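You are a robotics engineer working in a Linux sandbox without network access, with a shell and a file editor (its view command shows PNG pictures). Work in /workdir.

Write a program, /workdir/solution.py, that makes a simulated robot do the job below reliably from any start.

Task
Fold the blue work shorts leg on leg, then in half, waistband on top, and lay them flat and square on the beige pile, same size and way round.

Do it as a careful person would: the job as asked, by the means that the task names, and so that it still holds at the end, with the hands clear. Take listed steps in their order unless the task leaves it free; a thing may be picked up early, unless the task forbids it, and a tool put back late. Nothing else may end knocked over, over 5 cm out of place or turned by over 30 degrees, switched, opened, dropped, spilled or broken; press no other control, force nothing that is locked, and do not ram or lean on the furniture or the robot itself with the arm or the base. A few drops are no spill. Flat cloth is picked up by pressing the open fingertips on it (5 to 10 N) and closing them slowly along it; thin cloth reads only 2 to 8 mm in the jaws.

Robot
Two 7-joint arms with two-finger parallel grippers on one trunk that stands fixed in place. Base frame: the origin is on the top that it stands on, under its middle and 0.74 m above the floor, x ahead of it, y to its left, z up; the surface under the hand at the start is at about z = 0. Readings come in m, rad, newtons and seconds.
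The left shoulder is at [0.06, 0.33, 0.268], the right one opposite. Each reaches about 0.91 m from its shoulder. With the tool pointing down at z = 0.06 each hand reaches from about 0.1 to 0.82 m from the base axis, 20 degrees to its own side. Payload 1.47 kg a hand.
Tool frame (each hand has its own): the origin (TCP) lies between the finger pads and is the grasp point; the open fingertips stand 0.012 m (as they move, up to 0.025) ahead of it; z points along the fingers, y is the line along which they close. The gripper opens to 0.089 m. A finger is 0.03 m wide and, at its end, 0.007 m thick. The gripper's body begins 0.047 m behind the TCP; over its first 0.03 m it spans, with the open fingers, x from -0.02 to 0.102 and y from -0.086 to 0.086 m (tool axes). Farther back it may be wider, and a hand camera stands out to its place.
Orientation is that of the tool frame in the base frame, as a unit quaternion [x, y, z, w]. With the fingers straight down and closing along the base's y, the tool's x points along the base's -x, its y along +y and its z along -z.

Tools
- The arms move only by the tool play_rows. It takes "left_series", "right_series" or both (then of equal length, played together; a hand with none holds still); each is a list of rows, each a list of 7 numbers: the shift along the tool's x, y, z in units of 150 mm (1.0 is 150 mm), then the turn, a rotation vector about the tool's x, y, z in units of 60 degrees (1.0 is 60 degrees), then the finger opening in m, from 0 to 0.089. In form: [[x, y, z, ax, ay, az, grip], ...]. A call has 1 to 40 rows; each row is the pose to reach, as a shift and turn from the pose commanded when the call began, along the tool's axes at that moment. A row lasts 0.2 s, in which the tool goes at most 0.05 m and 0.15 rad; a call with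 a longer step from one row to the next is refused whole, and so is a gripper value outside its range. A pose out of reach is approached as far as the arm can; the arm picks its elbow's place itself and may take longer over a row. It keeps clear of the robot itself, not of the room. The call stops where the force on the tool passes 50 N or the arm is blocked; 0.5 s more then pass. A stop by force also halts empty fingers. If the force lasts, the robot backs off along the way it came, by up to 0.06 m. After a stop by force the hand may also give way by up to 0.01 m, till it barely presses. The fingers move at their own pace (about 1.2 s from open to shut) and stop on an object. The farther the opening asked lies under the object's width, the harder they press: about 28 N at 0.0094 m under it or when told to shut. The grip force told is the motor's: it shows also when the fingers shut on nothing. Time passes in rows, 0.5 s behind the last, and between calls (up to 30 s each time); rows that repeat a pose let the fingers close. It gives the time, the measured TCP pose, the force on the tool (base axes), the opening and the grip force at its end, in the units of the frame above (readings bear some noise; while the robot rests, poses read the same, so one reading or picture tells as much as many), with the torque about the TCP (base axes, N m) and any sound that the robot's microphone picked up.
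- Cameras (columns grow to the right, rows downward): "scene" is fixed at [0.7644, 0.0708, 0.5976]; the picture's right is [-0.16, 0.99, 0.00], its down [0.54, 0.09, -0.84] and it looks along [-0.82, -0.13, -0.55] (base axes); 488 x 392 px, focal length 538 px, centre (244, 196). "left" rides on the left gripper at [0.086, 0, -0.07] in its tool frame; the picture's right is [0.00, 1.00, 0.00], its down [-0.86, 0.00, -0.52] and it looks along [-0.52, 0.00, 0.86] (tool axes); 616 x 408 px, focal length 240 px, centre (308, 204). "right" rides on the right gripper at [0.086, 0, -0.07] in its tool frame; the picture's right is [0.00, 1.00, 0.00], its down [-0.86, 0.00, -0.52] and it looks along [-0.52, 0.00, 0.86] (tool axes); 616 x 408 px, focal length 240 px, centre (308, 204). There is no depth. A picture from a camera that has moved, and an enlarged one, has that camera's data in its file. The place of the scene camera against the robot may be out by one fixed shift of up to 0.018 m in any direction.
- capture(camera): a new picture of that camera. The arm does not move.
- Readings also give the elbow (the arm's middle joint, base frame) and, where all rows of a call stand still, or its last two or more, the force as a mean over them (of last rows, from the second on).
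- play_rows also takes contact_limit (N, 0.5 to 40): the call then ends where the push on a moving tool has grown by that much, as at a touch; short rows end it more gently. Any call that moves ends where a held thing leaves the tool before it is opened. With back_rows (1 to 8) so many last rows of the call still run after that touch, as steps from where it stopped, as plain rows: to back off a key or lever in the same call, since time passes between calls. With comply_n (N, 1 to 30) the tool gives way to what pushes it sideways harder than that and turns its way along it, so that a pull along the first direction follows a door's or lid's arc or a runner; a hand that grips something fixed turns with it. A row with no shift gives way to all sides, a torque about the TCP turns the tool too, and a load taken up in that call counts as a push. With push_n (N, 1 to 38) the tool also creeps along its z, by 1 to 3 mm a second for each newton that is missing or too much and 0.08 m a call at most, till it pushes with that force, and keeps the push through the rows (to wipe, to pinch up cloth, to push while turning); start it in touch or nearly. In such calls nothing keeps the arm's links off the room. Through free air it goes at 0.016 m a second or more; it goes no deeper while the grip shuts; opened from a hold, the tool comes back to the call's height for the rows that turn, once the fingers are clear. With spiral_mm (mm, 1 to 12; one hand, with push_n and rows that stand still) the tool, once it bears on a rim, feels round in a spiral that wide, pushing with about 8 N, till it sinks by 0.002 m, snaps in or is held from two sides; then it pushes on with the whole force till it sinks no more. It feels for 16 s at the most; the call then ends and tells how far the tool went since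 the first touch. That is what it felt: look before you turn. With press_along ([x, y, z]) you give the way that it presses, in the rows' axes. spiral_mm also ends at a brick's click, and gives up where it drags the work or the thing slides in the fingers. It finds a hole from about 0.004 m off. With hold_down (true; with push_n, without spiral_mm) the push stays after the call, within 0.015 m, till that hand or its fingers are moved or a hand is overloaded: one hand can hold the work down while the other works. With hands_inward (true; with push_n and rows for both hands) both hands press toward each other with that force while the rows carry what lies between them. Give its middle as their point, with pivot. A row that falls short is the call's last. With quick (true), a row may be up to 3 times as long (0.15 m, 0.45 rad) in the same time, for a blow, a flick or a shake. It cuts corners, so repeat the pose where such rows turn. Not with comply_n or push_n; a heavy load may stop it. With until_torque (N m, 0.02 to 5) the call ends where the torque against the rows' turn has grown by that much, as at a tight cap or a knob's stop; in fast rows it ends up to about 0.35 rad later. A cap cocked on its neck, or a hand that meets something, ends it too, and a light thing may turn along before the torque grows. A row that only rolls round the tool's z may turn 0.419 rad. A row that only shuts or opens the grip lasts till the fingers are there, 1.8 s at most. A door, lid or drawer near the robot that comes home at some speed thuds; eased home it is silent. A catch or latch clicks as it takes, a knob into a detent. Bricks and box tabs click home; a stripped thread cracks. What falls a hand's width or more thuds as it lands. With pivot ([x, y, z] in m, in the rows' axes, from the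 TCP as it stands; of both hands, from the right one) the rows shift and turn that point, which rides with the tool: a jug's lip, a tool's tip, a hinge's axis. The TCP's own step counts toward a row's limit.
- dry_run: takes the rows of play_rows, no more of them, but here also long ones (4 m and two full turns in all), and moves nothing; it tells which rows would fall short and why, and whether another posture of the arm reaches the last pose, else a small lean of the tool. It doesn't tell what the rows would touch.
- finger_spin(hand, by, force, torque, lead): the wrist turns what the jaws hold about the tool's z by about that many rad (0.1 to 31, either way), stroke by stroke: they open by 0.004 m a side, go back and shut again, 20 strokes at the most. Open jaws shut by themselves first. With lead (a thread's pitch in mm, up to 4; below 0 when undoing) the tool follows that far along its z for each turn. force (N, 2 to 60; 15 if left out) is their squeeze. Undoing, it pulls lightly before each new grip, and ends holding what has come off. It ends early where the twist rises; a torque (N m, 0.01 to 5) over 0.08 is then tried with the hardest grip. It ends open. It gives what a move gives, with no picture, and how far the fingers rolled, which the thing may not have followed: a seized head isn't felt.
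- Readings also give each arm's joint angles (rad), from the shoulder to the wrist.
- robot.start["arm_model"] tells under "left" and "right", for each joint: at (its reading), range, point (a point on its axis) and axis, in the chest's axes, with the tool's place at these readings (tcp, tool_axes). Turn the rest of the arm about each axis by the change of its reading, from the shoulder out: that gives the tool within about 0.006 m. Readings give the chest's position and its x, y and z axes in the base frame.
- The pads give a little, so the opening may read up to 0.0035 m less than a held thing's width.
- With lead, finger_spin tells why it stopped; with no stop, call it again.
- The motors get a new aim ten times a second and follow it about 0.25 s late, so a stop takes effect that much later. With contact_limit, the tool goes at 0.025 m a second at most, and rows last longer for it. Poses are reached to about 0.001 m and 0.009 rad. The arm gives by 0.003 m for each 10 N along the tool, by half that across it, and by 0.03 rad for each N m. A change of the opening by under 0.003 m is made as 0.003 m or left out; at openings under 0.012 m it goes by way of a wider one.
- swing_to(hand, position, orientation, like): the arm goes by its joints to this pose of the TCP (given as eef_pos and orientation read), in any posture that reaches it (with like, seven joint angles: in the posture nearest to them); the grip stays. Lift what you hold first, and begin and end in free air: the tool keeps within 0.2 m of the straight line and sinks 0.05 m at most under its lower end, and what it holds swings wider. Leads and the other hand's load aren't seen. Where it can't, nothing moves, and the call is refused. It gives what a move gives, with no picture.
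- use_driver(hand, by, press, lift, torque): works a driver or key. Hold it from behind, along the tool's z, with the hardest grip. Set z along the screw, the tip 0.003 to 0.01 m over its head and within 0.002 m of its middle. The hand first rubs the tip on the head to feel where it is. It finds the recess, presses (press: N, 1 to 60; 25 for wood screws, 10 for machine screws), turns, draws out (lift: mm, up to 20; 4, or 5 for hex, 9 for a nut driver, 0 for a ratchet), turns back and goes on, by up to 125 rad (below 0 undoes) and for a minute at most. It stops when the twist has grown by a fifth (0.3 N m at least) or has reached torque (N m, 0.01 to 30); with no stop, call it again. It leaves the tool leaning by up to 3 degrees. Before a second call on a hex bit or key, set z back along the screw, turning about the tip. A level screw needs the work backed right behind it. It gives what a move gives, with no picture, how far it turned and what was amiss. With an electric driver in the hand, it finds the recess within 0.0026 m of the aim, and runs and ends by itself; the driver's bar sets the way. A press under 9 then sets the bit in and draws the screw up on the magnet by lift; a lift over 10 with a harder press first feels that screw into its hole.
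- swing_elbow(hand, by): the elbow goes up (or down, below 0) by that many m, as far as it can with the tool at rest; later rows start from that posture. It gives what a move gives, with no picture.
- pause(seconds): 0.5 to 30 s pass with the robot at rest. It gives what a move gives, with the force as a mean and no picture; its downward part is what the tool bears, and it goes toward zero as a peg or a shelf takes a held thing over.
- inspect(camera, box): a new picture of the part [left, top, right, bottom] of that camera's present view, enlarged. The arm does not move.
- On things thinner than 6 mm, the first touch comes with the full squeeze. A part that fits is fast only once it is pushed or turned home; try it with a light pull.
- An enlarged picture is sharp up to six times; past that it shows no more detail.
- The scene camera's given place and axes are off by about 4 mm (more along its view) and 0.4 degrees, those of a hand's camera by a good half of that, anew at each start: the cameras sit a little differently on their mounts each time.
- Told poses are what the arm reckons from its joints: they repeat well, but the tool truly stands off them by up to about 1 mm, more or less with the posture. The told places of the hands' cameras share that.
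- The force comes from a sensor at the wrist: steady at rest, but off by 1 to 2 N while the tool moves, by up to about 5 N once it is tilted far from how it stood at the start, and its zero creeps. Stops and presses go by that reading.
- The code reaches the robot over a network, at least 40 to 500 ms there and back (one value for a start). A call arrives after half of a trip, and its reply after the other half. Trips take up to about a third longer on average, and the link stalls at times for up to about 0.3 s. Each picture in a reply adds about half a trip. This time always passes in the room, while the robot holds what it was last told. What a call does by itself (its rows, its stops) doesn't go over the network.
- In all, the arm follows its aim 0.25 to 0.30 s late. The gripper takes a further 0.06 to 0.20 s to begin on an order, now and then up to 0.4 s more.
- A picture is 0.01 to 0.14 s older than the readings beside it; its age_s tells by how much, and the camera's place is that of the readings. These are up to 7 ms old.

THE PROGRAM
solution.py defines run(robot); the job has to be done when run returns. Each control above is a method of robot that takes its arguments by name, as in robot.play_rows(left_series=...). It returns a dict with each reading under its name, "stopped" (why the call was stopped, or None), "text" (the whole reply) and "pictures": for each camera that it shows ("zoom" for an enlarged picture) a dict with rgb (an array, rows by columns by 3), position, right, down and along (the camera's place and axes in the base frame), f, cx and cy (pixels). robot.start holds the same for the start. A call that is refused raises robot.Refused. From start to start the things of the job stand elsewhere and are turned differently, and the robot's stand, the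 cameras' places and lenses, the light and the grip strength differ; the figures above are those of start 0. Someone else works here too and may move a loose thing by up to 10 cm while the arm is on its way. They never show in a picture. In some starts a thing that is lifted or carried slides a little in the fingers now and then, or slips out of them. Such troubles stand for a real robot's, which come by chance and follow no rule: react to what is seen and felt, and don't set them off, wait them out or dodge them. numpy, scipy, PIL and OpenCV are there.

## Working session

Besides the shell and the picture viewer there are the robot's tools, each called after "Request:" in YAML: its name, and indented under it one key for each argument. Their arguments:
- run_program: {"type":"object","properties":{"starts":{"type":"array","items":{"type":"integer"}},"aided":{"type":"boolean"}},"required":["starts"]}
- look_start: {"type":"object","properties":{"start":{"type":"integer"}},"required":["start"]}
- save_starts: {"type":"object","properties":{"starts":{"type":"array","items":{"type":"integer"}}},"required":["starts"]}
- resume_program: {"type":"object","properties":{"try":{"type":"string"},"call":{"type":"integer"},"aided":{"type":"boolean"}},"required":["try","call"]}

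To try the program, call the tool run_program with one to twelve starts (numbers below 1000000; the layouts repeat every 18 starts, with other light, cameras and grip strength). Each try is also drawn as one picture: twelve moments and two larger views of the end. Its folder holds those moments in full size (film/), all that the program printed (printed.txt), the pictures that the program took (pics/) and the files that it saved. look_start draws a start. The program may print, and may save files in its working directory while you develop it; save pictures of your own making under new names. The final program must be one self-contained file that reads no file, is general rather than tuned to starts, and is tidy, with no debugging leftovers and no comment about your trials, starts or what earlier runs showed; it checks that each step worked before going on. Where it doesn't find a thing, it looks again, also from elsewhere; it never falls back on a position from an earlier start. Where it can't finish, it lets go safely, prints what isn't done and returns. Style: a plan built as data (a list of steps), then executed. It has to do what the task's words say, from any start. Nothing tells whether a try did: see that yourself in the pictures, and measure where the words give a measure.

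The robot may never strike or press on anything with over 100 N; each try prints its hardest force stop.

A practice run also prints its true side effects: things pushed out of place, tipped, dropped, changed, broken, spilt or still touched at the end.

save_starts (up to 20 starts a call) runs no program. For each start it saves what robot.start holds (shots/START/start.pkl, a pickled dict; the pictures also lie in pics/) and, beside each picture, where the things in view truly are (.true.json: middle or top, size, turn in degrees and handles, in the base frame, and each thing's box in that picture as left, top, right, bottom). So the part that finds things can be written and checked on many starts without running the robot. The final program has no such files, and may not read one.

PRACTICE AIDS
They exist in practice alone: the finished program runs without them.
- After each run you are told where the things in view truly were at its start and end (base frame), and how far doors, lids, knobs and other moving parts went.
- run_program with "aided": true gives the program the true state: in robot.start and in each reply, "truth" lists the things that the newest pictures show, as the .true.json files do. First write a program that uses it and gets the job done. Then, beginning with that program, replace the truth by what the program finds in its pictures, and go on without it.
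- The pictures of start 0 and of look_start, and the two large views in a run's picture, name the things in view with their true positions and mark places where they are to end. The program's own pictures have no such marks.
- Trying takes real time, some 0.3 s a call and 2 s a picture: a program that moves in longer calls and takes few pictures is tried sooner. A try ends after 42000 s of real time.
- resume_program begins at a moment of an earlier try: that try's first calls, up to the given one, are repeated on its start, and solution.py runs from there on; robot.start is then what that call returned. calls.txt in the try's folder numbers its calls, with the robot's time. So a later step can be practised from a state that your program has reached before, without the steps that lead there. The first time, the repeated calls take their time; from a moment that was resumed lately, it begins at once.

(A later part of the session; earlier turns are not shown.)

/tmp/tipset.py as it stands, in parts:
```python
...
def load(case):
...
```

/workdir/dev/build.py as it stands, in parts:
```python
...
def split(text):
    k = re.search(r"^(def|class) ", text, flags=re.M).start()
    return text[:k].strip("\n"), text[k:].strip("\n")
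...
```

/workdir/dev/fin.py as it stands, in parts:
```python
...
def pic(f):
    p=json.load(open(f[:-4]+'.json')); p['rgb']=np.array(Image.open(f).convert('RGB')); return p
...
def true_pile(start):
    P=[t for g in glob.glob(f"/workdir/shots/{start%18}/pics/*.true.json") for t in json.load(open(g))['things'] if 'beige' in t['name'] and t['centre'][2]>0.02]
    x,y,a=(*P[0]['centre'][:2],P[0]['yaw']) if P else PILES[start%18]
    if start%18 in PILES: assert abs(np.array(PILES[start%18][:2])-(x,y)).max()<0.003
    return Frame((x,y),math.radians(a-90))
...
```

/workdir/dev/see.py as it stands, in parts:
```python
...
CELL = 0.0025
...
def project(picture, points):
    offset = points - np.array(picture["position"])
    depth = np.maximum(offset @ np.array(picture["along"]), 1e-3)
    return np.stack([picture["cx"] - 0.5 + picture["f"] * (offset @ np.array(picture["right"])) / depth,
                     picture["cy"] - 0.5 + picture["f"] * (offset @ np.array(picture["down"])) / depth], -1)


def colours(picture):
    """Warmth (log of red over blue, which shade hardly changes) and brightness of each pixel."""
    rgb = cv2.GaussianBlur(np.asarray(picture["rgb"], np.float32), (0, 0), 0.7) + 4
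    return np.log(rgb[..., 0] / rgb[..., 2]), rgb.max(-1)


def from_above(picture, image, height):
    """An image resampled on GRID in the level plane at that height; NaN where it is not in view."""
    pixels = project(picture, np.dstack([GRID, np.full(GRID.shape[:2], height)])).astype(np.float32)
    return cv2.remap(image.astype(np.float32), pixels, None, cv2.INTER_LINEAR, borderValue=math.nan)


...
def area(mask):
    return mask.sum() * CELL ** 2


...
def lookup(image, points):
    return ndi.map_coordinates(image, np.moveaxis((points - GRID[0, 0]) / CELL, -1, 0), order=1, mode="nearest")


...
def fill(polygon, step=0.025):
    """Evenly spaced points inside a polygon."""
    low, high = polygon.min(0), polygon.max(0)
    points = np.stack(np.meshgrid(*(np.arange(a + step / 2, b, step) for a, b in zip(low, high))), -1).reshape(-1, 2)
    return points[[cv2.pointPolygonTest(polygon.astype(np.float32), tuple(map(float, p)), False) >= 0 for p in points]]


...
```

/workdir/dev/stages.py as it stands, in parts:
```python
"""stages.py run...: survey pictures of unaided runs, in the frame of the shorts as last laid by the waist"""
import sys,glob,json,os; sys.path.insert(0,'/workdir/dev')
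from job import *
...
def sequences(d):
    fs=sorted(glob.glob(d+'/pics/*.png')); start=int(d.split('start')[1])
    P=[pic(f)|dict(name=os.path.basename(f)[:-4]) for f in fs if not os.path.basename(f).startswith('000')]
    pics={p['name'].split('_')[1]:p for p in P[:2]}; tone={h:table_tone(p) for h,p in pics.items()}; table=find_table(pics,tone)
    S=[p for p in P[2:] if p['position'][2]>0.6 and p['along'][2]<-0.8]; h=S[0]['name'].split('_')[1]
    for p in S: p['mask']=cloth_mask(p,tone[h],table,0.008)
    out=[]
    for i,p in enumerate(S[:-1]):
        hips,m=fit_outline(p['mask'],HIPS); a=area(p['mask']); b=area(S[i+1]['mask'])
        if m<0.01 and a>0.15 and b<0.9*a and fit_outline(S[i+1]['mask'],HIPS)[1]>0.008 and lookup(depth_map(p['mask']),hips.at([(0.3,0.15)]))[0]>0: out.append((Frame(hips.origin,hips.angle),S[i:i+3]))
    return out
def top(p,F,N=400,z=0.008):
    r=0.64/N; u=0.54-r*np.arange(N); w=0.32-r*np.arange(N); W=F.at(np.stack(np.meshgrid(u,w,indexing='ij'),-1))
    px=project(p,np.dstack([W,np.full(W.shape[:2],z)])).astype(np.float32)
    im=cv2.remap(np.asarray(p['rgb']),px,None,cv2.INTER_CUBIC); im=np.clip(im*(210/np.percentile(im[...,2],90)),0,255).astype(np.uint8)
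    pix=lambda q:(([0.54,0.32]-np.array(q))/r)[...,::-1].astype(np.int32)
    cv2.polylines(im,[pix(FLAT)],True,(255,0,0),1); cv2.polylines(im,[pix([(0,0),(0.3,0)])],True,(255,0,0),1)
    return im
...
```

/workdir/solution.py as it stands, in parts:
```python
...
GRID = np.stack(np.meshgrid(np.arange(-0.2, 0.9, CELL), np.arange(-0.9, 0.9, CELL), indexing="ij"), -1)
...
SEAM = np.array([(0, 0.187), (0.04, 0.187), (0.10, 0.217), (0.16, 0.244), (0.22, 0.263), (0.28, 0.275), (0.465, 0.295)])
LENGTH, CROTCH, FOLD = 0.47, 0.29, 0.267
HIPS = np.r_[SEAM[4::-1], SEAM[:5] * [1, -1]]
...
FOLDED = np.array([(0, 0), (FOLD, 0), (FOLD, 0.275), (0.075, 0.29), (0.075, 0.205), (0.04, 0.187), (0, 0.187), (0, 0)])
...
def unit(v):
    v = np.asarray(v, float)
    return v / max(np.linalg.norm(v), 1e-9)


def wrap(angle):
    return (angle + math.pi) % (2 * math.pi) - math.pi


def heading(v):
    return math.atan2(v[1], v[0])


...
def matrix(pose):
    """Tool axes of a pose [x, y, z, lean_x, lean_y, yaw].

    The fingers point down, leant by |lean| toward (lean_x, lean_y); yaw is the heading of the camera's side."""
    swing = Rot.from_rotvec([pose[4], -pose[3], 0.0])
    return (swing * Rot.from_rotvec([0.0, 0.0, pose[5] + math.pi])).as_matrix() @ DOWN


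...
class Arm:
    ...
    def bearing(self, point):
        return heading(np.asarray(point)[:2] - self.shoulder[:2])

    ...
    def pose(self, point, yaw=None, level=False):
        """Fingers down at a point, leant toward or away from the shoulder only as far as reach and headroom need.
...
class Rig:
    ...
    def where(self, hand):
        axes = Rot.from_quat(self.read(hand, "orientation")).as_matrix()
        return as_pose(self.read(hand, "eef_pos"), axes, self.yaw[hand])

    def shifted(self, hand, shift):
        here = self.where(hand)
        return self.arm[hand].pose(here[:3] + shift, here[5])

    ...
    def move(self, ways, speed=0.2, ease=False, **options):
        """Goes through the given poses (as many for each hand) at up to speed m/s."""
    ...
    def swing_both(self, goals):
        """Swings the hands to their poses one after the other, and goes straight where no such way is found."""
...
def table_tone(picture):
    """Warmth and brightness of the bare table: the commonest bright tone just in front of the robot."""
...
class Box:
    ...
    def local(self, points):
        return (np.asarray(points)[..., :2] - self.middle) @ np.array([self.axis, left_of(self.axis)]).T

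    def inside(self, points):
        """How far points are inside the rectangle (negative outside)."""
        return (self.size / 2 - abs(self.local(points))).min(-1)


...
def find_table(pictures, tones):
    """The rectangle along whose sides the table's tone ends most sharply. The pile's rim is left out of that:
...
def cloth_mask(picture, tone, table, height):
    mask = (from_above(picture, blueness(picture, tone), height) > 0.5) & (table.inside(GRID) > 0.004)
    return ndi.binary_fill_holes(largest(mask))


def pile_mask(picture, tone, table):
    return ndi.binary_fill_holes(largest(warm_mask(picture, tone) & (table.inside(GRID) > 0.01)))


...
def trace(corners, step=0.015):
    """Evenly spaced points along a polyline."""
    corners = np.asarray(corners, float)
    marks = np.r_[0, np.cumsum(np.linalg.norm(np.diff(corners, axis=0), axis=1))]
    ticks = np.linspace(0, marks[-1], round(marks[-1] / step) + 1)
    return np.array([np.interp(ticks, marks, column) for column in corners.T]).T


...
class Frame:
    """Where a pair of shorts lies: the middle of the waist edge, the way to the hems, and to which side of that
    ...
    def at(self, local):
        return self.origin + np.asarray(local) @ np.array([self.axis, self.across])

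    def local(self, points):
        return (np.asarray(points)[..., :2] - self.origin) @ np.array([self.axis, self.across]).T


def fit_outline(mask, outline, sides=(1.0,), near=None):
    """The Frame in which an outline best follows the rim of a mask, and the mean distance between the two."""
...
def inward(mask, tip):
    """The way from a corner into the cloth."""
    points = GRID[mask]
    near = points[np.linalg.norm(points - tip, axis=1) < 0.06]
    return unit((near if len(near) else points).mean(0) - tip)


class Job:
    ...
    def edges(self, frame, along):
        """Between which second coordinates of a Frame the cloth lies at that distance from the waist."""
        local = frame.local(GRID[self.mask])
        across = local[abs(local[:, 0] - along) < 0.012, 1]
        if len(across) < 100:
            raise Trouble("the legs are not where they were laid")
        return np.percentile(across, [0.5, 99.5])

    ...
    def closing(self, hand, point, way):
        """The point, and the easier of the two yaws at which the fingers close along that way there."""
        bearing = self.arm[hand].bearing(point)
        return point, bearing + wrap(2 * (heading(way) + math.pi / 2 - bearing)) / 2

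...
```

View /tmp/m.png

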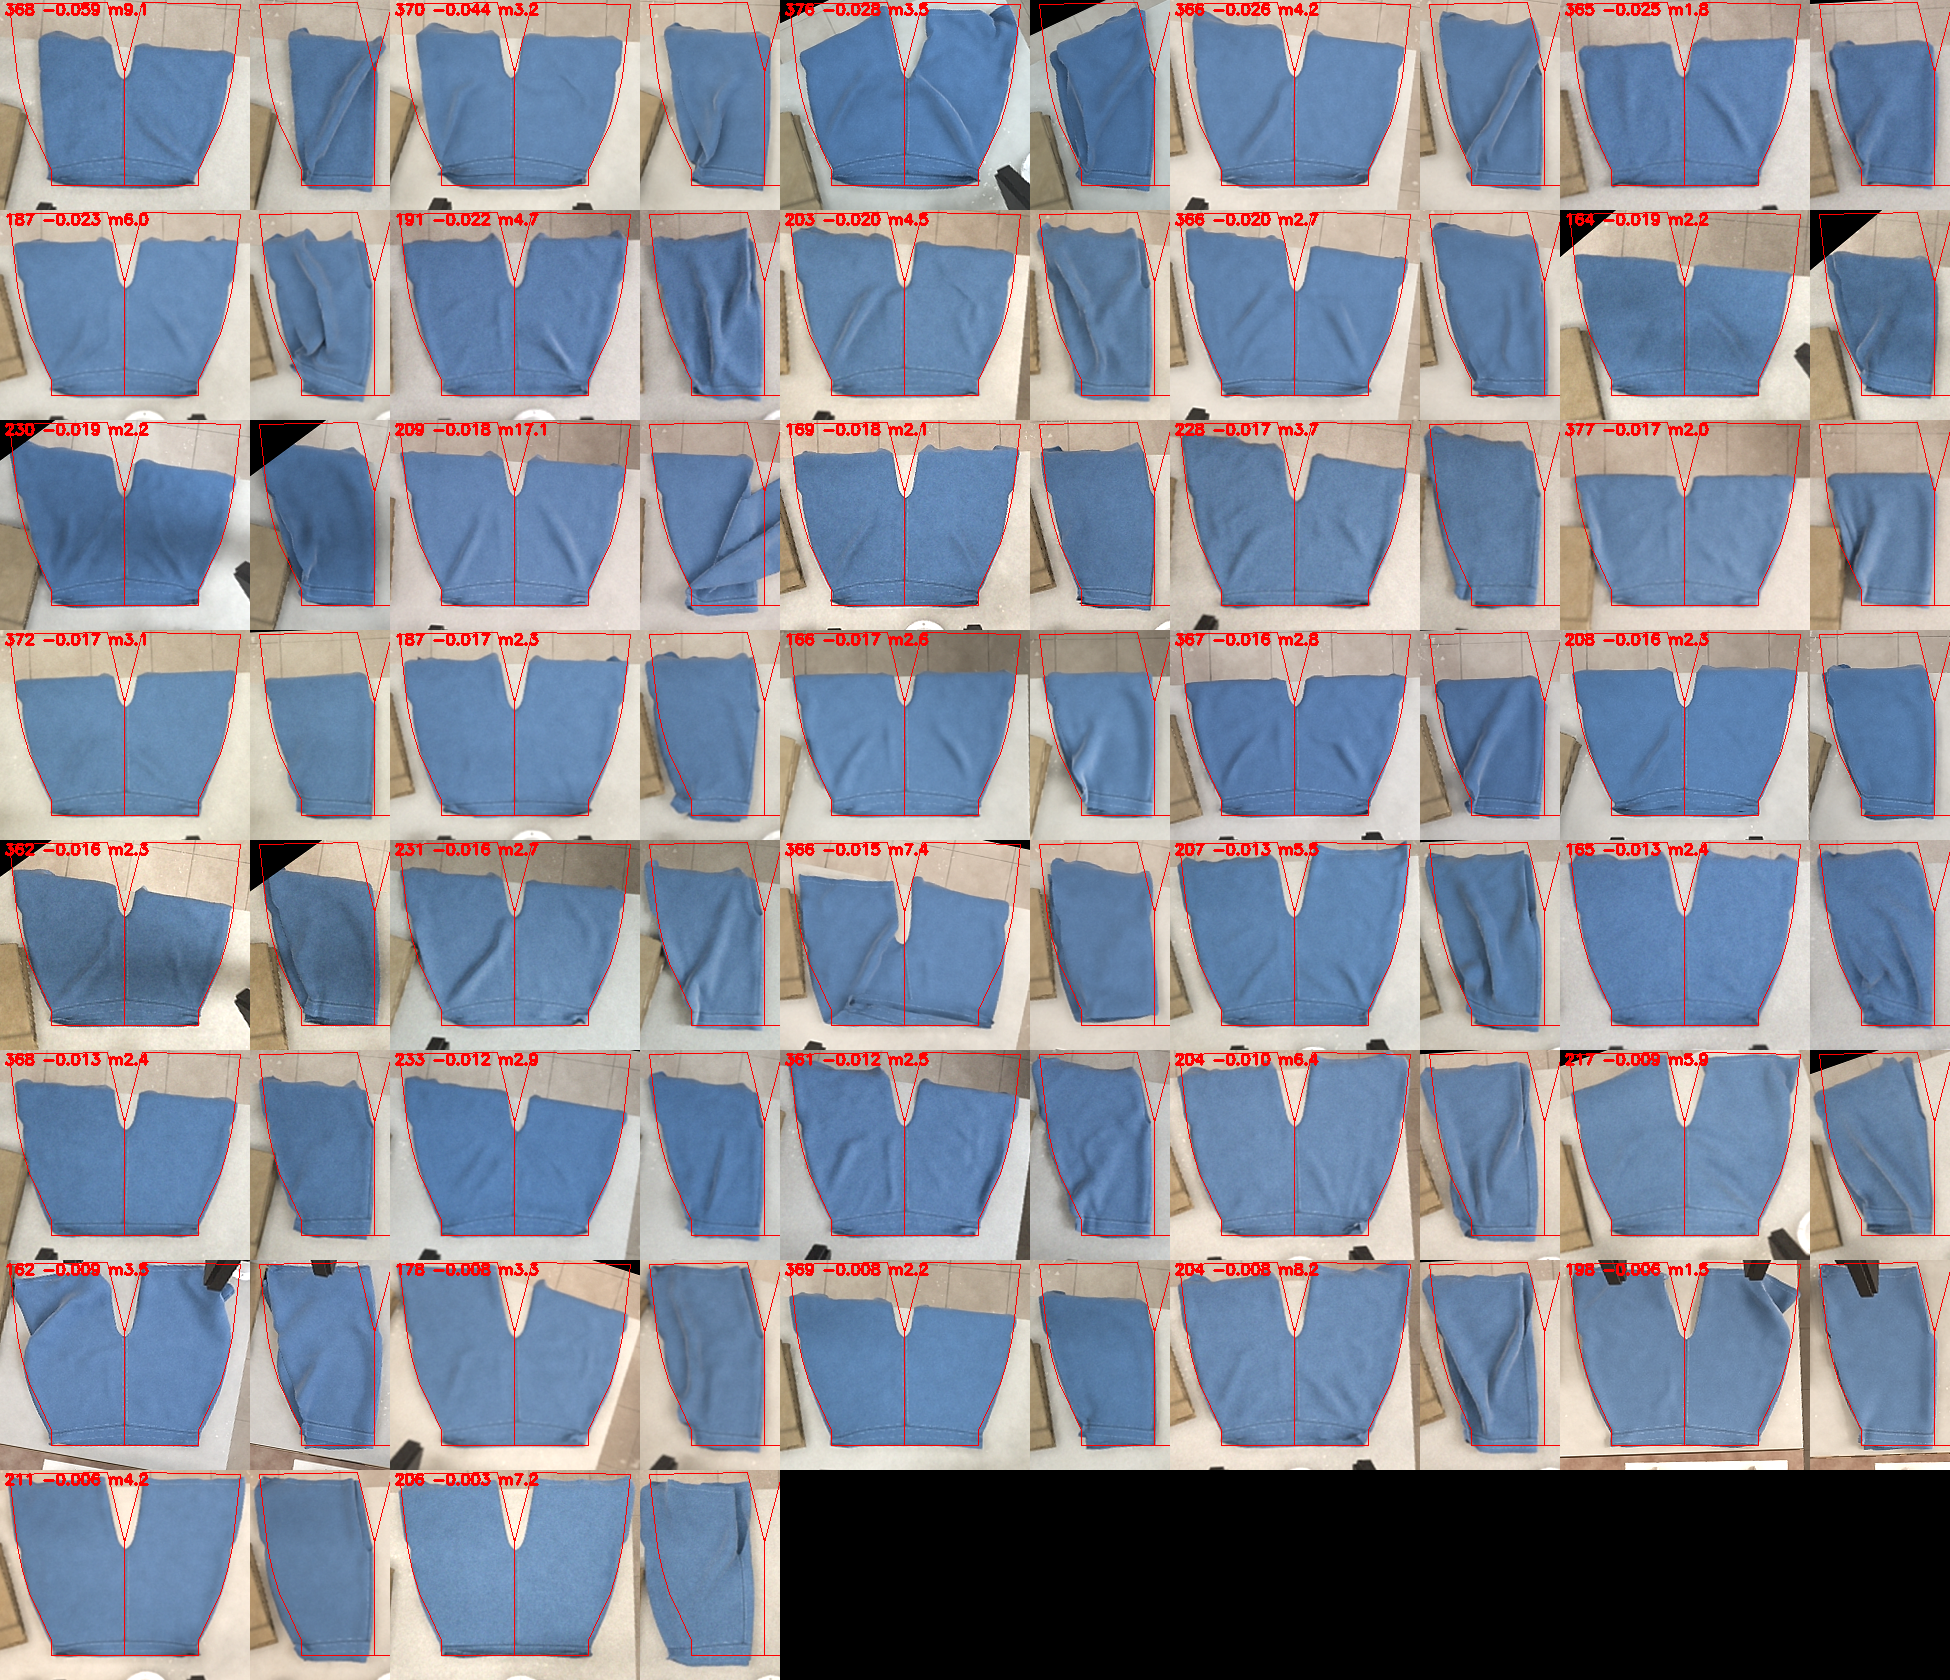

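```bash
cd /workdir; ls runs/021_start360/pics | grep png | tr '\n' ' '; cat > /tmp/q.py <<'E'
import sys,pickle; sys.path.insert(0,'/workdir/dev')
from stages import *
d='/workdir/runs/021_start360'
fs=sorted(glob.glob(d+'/pics/*.png')); P=[pic(f)|dict(name=os.path.basename(f)[:-4]) for f in fs if not os.path.basename(f).startswith('000')]
pics={p['name'].split('_')[1]:p for p in P[:2]}; tone={h:table_tone(p) for h,p in pics.items()}; table=find_table(pics,tone)
S=[p for p in P[2:] if p['position'][2]>0.6 and p['along'][2]<-0.8]
class R: start=pickle.load(open('/workdir/shots/0/start.pkl','rb'))
job=Job(R); job.table=table; job.pile=fit_outline(pile_mask(P[-1],tone['right'],table),FOLDED,(1,-1))[0]
print(job.pile.origin,job.pile.angle,job.pile.side,P[-1]['position'])
hips=fit_outline(cloth_mask(S[-2],tone['left'],table,0.008),HIPS)[0]; shorts=job.shorts=Frame(hips.origin,hips.angle,job.pile.side); print(shorts.origin,shorts.angle)
job.mask=cloth_mask(S[-1],tone['left'],table,0.008); self=job
seam = shorts.at(trace(SEAM))
along = min(shorts.local(seam[self.table.inside(seam) > 0.03])[:, 0].max(), 0.38)
hem = SEAM[-1] + (0.0, (self.edges(shorts, along)[1] - np.interp(along, *SEAM.T)) * LENGTH / along)
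points = GRID[self.mask]
tip = points[np.argmin(shorts.local(points) @ [0.15, 1.0])]
way, end_way = inward(self.mask, tip), -unit(shorts.axis + shorts.across)
point,yaw=self.closing('left',tip+0.02*way,way); end=shorts.at(hem - (0.032, 0.02))
turn = wrap(2 * (heading(end_way) - heading(way))) / 2
print('point',point,'yaw',yaw,'bearing',job.arm['left'].bearing(point),'end',end,'turn',turn,'end bearing',job.arm['left'].bearing(end),'end yaw',yaw+turn)
ims=[top(p,shorts) for p in S[-3:]]; cv2.imwrite('/tmp/m.png',np.hstack(ims)[...,::-1])
E
python3 /tmp/q.py; for r in 016_start162 018_start198; do grep -A22 "\] hem" runs/$r/log.txt | grep -E "hem|play|swing|pinch" | head -12 | cut -c1-220; done; grep -rl dry_run runs/*/solution.py dev/*.py dev/old dev/queue 2>/dev/null | head; ls dev/queue | head -30; cat dev/live.py
```

```text
000_left.png 000_right.png 000_scene.png 004_left.png 005_right.png 017_right.png 020_right.png 022_right.png 030_left.png 033_left.png 035_left.png 056_left.png 057_right.png 077_left.png 078_right.png 082_left.png 083_right.png 101_left.png 102_right.png 112_left.png 113_right.png [ 0.45  -0.257] 3.11043808106462 1 [0.3728, -0.3695, 0.4711]
[0.61  0.107] -3.048949514937985
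point [0.399 0.305] yaw -0.16543516931342023 bearing -0.07333265436841903 end [ 0.205 -0.214] turn -0.5273198554322196 end bearing -1.3103289581929887 end yaw -0.6927550247456398
[73 t142.4] hem [ 0.229 -0.248] [0.465 0.281] [0.267 0.239]
[74 t144.1]   . play_rows 3 r p[ 0.419 -0.512  0.299] F[0.0, -0.4, -0.4] w0.0505 q[-0.35 -0.26 -0.1   2.1  -0.03  1.3   0.03] 
[75 t146.0]   . play_rows 6 l p[0.328 0.296 0.1  ] F[0.2, 0.1, -0.2] w0.0505 q[ 0.45 -0.51 -0.38  2.89 -0.26  0.75  0.45] 
[76 t147.3]   . play_rows 3 l p[0.331 0.299 0.032] F[-0.2, -0.2, 0.1] w0.0505 q[ 0.48 -0.21 -0.43  2.94 -0.24  0.4   0.42] 
[77 t151.5]   . play_rows 8 l p[0.333 0.299 0.027] F[-0.2, -0.8, 7.3] w0.003 q[ 0.49 -0.18 -0.43  2.94 -0.22  0.36  0.41] 
[77 t151.5] pinch {'left': (array([0.333, 0.299, 0.027]), array([-0.2, -0.8,  7.3]), np.float64(3.0))}
[78 t157.9]   . play_rows 28 l p[ 0.207 -0.21   0.04 ] F[0.2, 0.9, 0.2] w0.003 q[ 1.12  0.56  0.21  1.86 -0.16  0.74  0.8 ] 
[79 t159.5]   . play_rows 1 l p[ 0.207 -0.21   0.04 ] F[-0.2, 0.0, 0.0] w0.0502 q[ 1.12  0.56  0.21  1.85 -0.16  0.74  0.8 ] 
[80 t161.2]   . play_rows 2 l p[ 0.187 -0.239  0.04 ] F[-0.8, 0.9, -0.7] w0.0502 q[ 1.17  0.62  0.21  1.75 -0.17  0.78  0.85] 
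[81 t163.2]   . play_rows 3 l p[ 0.187 -0.239  0.14 ] F[-0.1, 0.2, -0.1] w0.0502 q[ 1.14  0.48  0.25  1.68 -0.12  1.    0.82] 
[82 t164.8]   . swing_to  r p[ 0.304 -0.366  0.383] F[0.1, -0.3, 0.0] w0.0505 q[-0.19 -0.96  0.    2.38  0.04  1.5  -0.18] 
[83 t166.8]   . swing_to  l p[0.406 0.087 0.589] F[-0.1, 0.7, 0.1] w0.0502 q[ 0.75 -0.03 -0.01  1.04 -0.2   1.91  0.65] 
[72 t153.3] hem [ 0.174 -0.237] [0.465 0.291] [0.267 0.258]
[73 t155.7]   . play_rows 3 r p[ 0.42  -0.484  0.3  ] F[0.1, 0.0, 0.1] w0.0496 q[-0.35 -0.29 -0.05  2.13 -0.01  1.31  0.01] 
[74 t158.8]   . play_rows 6 l p[0.456 0.3   0.101] F[-0.4, 0.1, 0.3] w0.0496 q[ 0.48 -0.03 -0.4   2.48 -0.02  0.7  -0.19] 
[75 t160.2]   . play_rows 3 l p[0.457 0.298 0.032] F[0.0, 0.2, 0.3] w0.0496 q[ 0.46  0.17 -0.37  2.51  0.13  0.47 -0.3 ] 
[76 t164.6]   . play_rows 8 l p[0.458 0.297 0.027] F[-1.3, -0.8, 6.9] w0.0036 q[ 0.45  0.19 -0.35  2.51  0.15  0.45 -0.31] 
[76 t164.6] pinch {'left': (array([0.458, 0.297, 0.027]), array([-1.3, -0.8,  6.9]), np.float64(3.6))}
[77 t171.2]   . play_rows 29 l p[ 0.182 -0.182  0.04 ] F[0.5, 0.8, 0.3] w0.0036 q[ 1.1   0.48  0.24  2.01 -0.17  0.68  0.63] 
[78 t173.0]   . play_rows 1 l p[ 0.183 -0.182  0.04 ] F[0.1, 0.1, 0.2] w0.0503 q[ 1.1   0.48  0.24  2.01 -0.17  0.68  0.63] 
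[79 t174.2]   . play_rows 2 l p[ 0.164 -0.2    0.04 ] F[0.0, 0.2, 0.2] w0.0503 q[ 1.15  0.51  0.24  1.95 -0.19  0.7   0.68] 
[80 t175.2]   . play_rows 3 l p[ 0.164 -0.199  0.055] F[-0.2, -0.2, 0.3] w0.0503 q[ 1.14  0.48  0.25  1.95 -0.18  0.74  0.68] 
[81 t176.9]   . swing_to  r p[ 0.307 -0.374  0.383] F[0.1, -0.1, -0.4] w0.0496 q[-0.23 -0.94  0.    2.37  0.05  1.49 -0.22] 
[82 t179.3]   . swing_to  l p[0.434 0.08  0.59 ] F[0.1, 0.3, 0.1] w0.0503 q[ 0.74  0.09 -0.04  0.88 -0.19  1.94  0.61] 
127_a.py.done
127_b.py.done
"""Practice harness: executes experiment steps from dev/cmd/<start>/*.py in one try."""
import sys, os, glob, select, traceback, time
sys.path.insert(0, "/workdir/dev")
def run(robot):
    start = os.getcwd().split("start")[-1]
    d = f"/workdir/dev/cmd/{start}"
    os.makedirs(d, exist_ok=True)
    log = open("live.txt", "a", buffering=1)
    out = sys.stdout
    sys.stdout = log
    ns = {"robot": robot, "START": int(start.split("_")[0])}
    idle = time.time()
    while time.time() - idle < float(open("/workdir/dev/idle").read()):
        fs = sorted(glob.glob(d + "/*.py"))
        if not fs:
            select.select([], [], [], 2.0)
            continue
        src = open(fs[0]).read(); os.remove(fs[0])
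        if src.strip() == "quit": break
        t0 = time.time()
        open("busy", "w").close()
        print("=====", os.path.basename(fs[0]))
        try:
            exec(compile(src, fs[0], "exec"), ns)
        except Exception:
            traceback.print_exc(file=log)
        print("===== done in %.0f s" % (time.time() - t0))
        os.remove("busy")
        idle = time.time()
    sys.stdout = out
```

View /tmp/m.png

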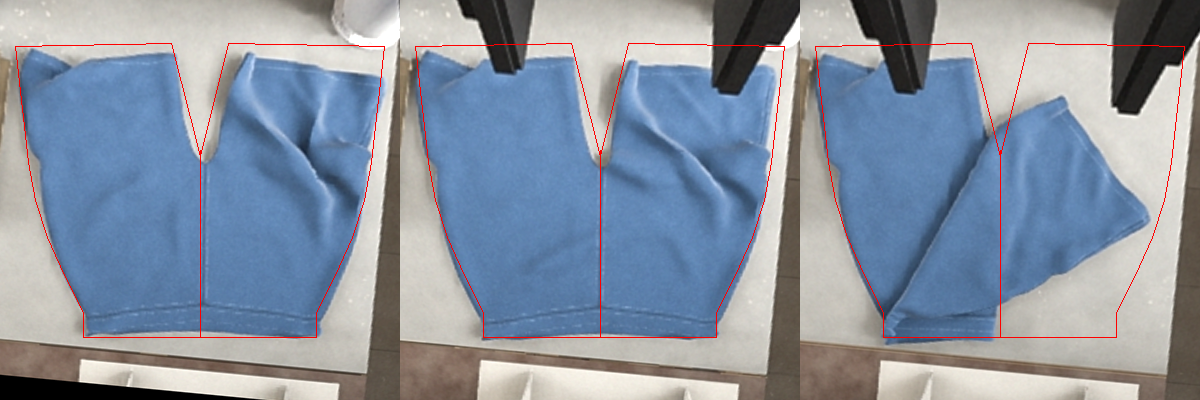

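```bash
cd /workdir; cp solution.py dev/final_021.py; cp dev/wrapper.py.txt solution.py; cat solution.py; cat > dev/queue/360_a.py <<'E'
job=Job(spy); rig=job.rig; L=job.arm["left"]
rig.swing_both({"right": job.arm["right"].pose([0.42,-0.514,0.2])})
rig.grip["left"]=0.05
rig.move({"left":[L.pose([0.38,0.1,0.24],-0.4), L.pose([0.25,-0.15,0.16],-0.62), L.pose([0.205,-0.214,0.043],-0.693)]},0.22)
def dry(label,poses):
    base=rig.where("left"); axes=matrix(base)
    rows=[[*axes.T@(p[:3]-base[:3])/0.15,*Rot.from_matrix(axes.T@matrix(p)).as_rotvec()/math.radians(60),0.05] for p in poses]
    try: r=spy.robot.dry_run(left_series=np.array(rows).tolist()); spy.log("DRY",label,{k:v for k,v in r.items() if k in("text",)})
    except Exception as e: spy.log("DRY",label,repr(e))
def tries():
    for sh in ([0,0,0.035],[0,0,0.1],[0.02,0,0.03],[0.02,0.02,0.03],[0,0.02,0.03],[0.04,0,0.0],[0.07,0,0.1]):
        dry(sh,[rig.shifted("left",np.array(sh)*k/4) for k in (1,2,3,4)])
tries()
rig.move({"left":[rig.shifted("left",[-0.022,-0.027,0])]},0.1)
tries()
try: rig.move({"left":[rig.shifted("left",[0,0,0.035]),rig.shifted("left",[0.075,0,0.1])]},0.22)
except Trouble as t: spy.log("TROUBLE",t,rig.reading["text"]); tries()
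E
```

```text
import sys; sys.path.insert(0, "/workdir/dev")
from exp import run
```

Request:
run_program:
  starts: [360]
  aided: true

```text
start 360: the program ran to its end; ended at 16 s after 18 calls; force stops 0; side effects: none; picture: runs/022_start360/film.png
truly, at the start (base frame, m): blue work shorts middle [0.244, -0.018, 0.027], its own corners (two of the hem, then the upper outer ends) [[0.284, -0.059, 0.002], [0.29, 0.065, 0.001], [0.288, 0.008, 0.013], [0.333, -0.027, 0.001]], the middle of its top edge [0.282, 0.12, 0.034], 24% lying open; folded beige work shorts middle [0.309, -0.406, 0.024], turned -91.0 degrees; folded beige work shorts middle [0.301, -0.406, 0.008], turned -94.0 degrees
truly, at the end (base frame, m): blue work shorts middle [0.244, -0.018, 0.027], its own corners (two of the hem, then the upper outer ends) [[0.284, -0.059, 0.002], [0.29, 0.065, 0.001], [0.288, 0.008, 0.013], [0.333, -0.027, 0.001]], the middle of its top edge [0.282, 0.12, 0.034], 24% lying open; folded beige work shorts middle [0.301, -0.406, 0.008], turned -94.0 degrees; folded beige work shorts middle [0.311, -0.416, 0.024], turned -84.0 degrees; leaflet middle [0.802, -0.645, 0.133], turned 90.0 degrees
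```

```bash
cd /workdir; grep -v "^job\|^rig\|^def\|^    \|^tries\|^try\|^except" runs/022_start360/log.txt | cut -c1-520
```

```text
[0 t0.0] trial /workdir/dev/queue/360_a.py Tue Dec 29 00:37:11 2026 

[1 t3.6]   . swing_to  r p[ 0.42  -0.514  0.2  ] F[-0.2, 0.0, 0.1] w0.0888 q[-0.45 -0.19 -0.02  2.33 -0.    1.    0.01] 
[2 t10.8]   . play_rows 32 l p[ 0.204 -0.214  0.043] F[-0.5, 1.8, 1.2] w0.0496 q[ 1.08  0.57  0.25  1.84 -0.2   0.77  0.75] 
[2 t10.8]   .. left joints allow a turn about the tool's z of: [4.363, -2.793]
[2 t10.8] DRY [0, 0, 0.035] {'text': 'every row is in reach'}
[2 t10.8] DRY [0, 0, 0.1] {'text': 'every row is in reach'}
[2 t10.8] DRY [0.02, 0, 0.03] {'text': 'every row is in reach'}
[2 t10.8] DRY [0.02, 0.02, 0.03] {'text': 'every row is in reach'}
[2 t10.8] DRY [0, 0.02, 0.03] {'text': 'every row is in reach'}
[2 t10.8] DRY [0.04, 0, 0.0] {'text': 'every row is in reach'}
[2 t10.8] DRY [0.07, 0, 0.1] {'text': 'every row is in reach'}
[3 t13.2]   . play_rows 2 l p[ 0.187 -0.237  0.043] F[0.7, 1.0, 0.5] w0.0496 q[ 1.13  0.62  0.26  1.76 -0.21  0.78  0.79] 
[3 t13.2]   .. left hand out of reach, approached as far as the arm can: row 2 (row 2: the arm would meet the other arm; short by 0.005 m and 0.0 rad) | left joints allow a turn about the tool's z of: [1.222, -0.175]
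[3 t13.2] DRY [0, 0, 0.035] {'text': 'every row is in reach'}
[3 t13.2] DRY [0, 0, 0.1] {'text': 'left hand would fall short: row 3, 4 (row 3: the arm would meet the other arm; short by 0.018 m and 0.0 rad; no clear posture reaches the last pose from here; it does with the tool turned by [-0.209, 0.175, 0.0] rad about the base axes)'}
[3 t13.2] DRY [0.02, 0, 0.03] {'text': 'every row is in reach'}
[3 t13.2] DRY [0.02, 0.02, 0.03] {'text': 'every row is in reach'}
[3 t13.2] DRY [0, 0.02, 0.03] {'text': 'every row is in reach'}
[3 t13.2] DRY [0.04, 0, 0.0] {'text': 'every row is in reach'}
[3 t13.2] DRY [0.07, 0, 0.1] {'text': 'every row is in reach'}
[4 t16.4]   . play_rows 4 l p[ 0.261 -0.236  0.143] F[-0.3, 0.0, 0.2] w0.05 q[ 0.84  0.57  0.49  1.58 -0.29  1.06  0.71] 
[4 t16.4]   .. left joints allow a turn about the tool's z of: [4.189, -2.618]
[4 t16.4] end Tue Dec 29 00:38:25 2026 74.40117812156677 [{'name': 'blue work shorts', 'centre': [0.244, -0.018, 0.027], 'corners': [[0.086, -0.032, 0.002], [0.335, -0.189, 0.006], [0.39, -0.1, 0.002], [0.248, 0.134, 0.028]], 'top_z': 0.085, 'own_corners': [[0.284, -0.059, 0.002], [0.29, 0.065, 0.001], [0.288, 0.008, 0.013], [0.333, -0.027, 0.001]], 'lies_open': 0.24, 'neck': [0.282, 0.12, 0.034]}, {'name': 'folded beige work shorts', 'centre': [0.309, -0.406, 0.024], 'size': [0.317, 0.278, 0.016], 'yaw': -91.0, 't
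```

```bash
cd /workdir; cat > /tmp/ridge.py <<'E'
import sys,pickle; sys.path.insert(0,'/workdir/dev')
from stages import *
from multiprocessing import Pool
def one(d):
    fs=sorted(glob.glob(d+'/pics/*.png')); start=int(d.split('start')[1]); out=[]
    P=[pic(f)|dict(name=os.path.basename(f)[:-4]) for f in fs if not os.path.basename(f).startswith('000')]
    if len(P)<8: return []
    pics={p['name'].split('_')[1]:p for p in P[:2]}; tone={h:table_tone(p) for h,p in pics.items()}; table=find_table(pics,tone)
    T=true_pile(start); pile=Frame(T.at((-0.135,-0.154)),T.angle); last=None
    for p in P[2:]:
        if not(0.44<p['position'][2]<0.5 and p['along'][2]<-0.8): continue
        h=p['name'].split('_')[1]; m=cloth_mask(p,tone[h],table,0.044)
        f,mis=fit_outline(m,FOLDED,(1.0,),pile) if area(m)>0.04 and area(m)<0.09 else (None,9)
        if mis<0.02 and np.linalg.norm(f.origin-pile.origin)<0.05 and (last is None or int(p['name'][:3])-last>60):
            out.append((d[14:],p,m,pile,mis)); last=int(p['name'][:3])
    return out
if __name__=="__main__":
    D=sum((sorted(glob.glob('/workdir/runs/'+g+'*')) for g in sys.argv[1:]),[])
    with Pool(2) as p: R=sum(p.map(one,D),[])
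    pickle.dump(R,open('/tmp/finals.pk','wb')); print(len(R))
E
python3 /tmp/ridge.py 016 018 019 020 021
cat > /tmp/ridge2.py <<'E'
import sys,pickle; sys.path.insert(0,'/workdir/dev')
from stages import *
R=pickle.load(open('/tmp/finals.pk','rb')); rows=[]
TOP=np.array([(0.06,0.025),(0.24,0.025),(0.24,0.225),(0.06,0.165)])
for name,p,m,pile,mis in R:
    light=np.log(from_above(p,colours(p)[1],0.05))
    g=ndi.gaussian_gradient_magnitude(np.nan_to_num(light),1.6)/CELL
    v=lookup(g,pile.at(fill(TOP,0.004)))
    c=abs(ndi.gaussian_filter(np.nan_to_num(light),1.5)-ndi.gaussian_filter(np.nan_to_num(light),6)); u=lookup(c,pile.at(fill(TOP,0.004)))
    N=320; half=0.17; r=2*half/N; a=half-r*np.arange(N); L=np.stack(np.meshgrid(a+0.135,a+0.15,indexing='ij'),-1)
    im=cv2.remap(p['rgb'],project(p,np.dstack([pile.at(L),np.full((N,N),0.045)])).astype(np.float32),None,cv2.INTER_CUBIC); im=np.clip(im*(210/np.percentile(im[...,2],90)),0,255).astype(np.uint8)
    s=np.percentile(v,95); cv2.putText(im,f'{name[-3:]} g{s:.1f} c{100*np.percentile(u,95):.1f} m{1000*mis:.1f}',(4,14),0,0.55,(255,0,0),2); rows.append((s,im))
ims=[im for _,im in sorted(rows,key=lambda r:r[0])]; ims+=[0*ims[0]]*(-len(ims)%6)
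cv2.imwrite('/tmp/m.png',np.vstack([np.hstack(ims[i:i+6]) for i in range(0,len(ims),6)])[...,::-1])
E
python3 /tmp/ridge2.py
```

```text
29
```

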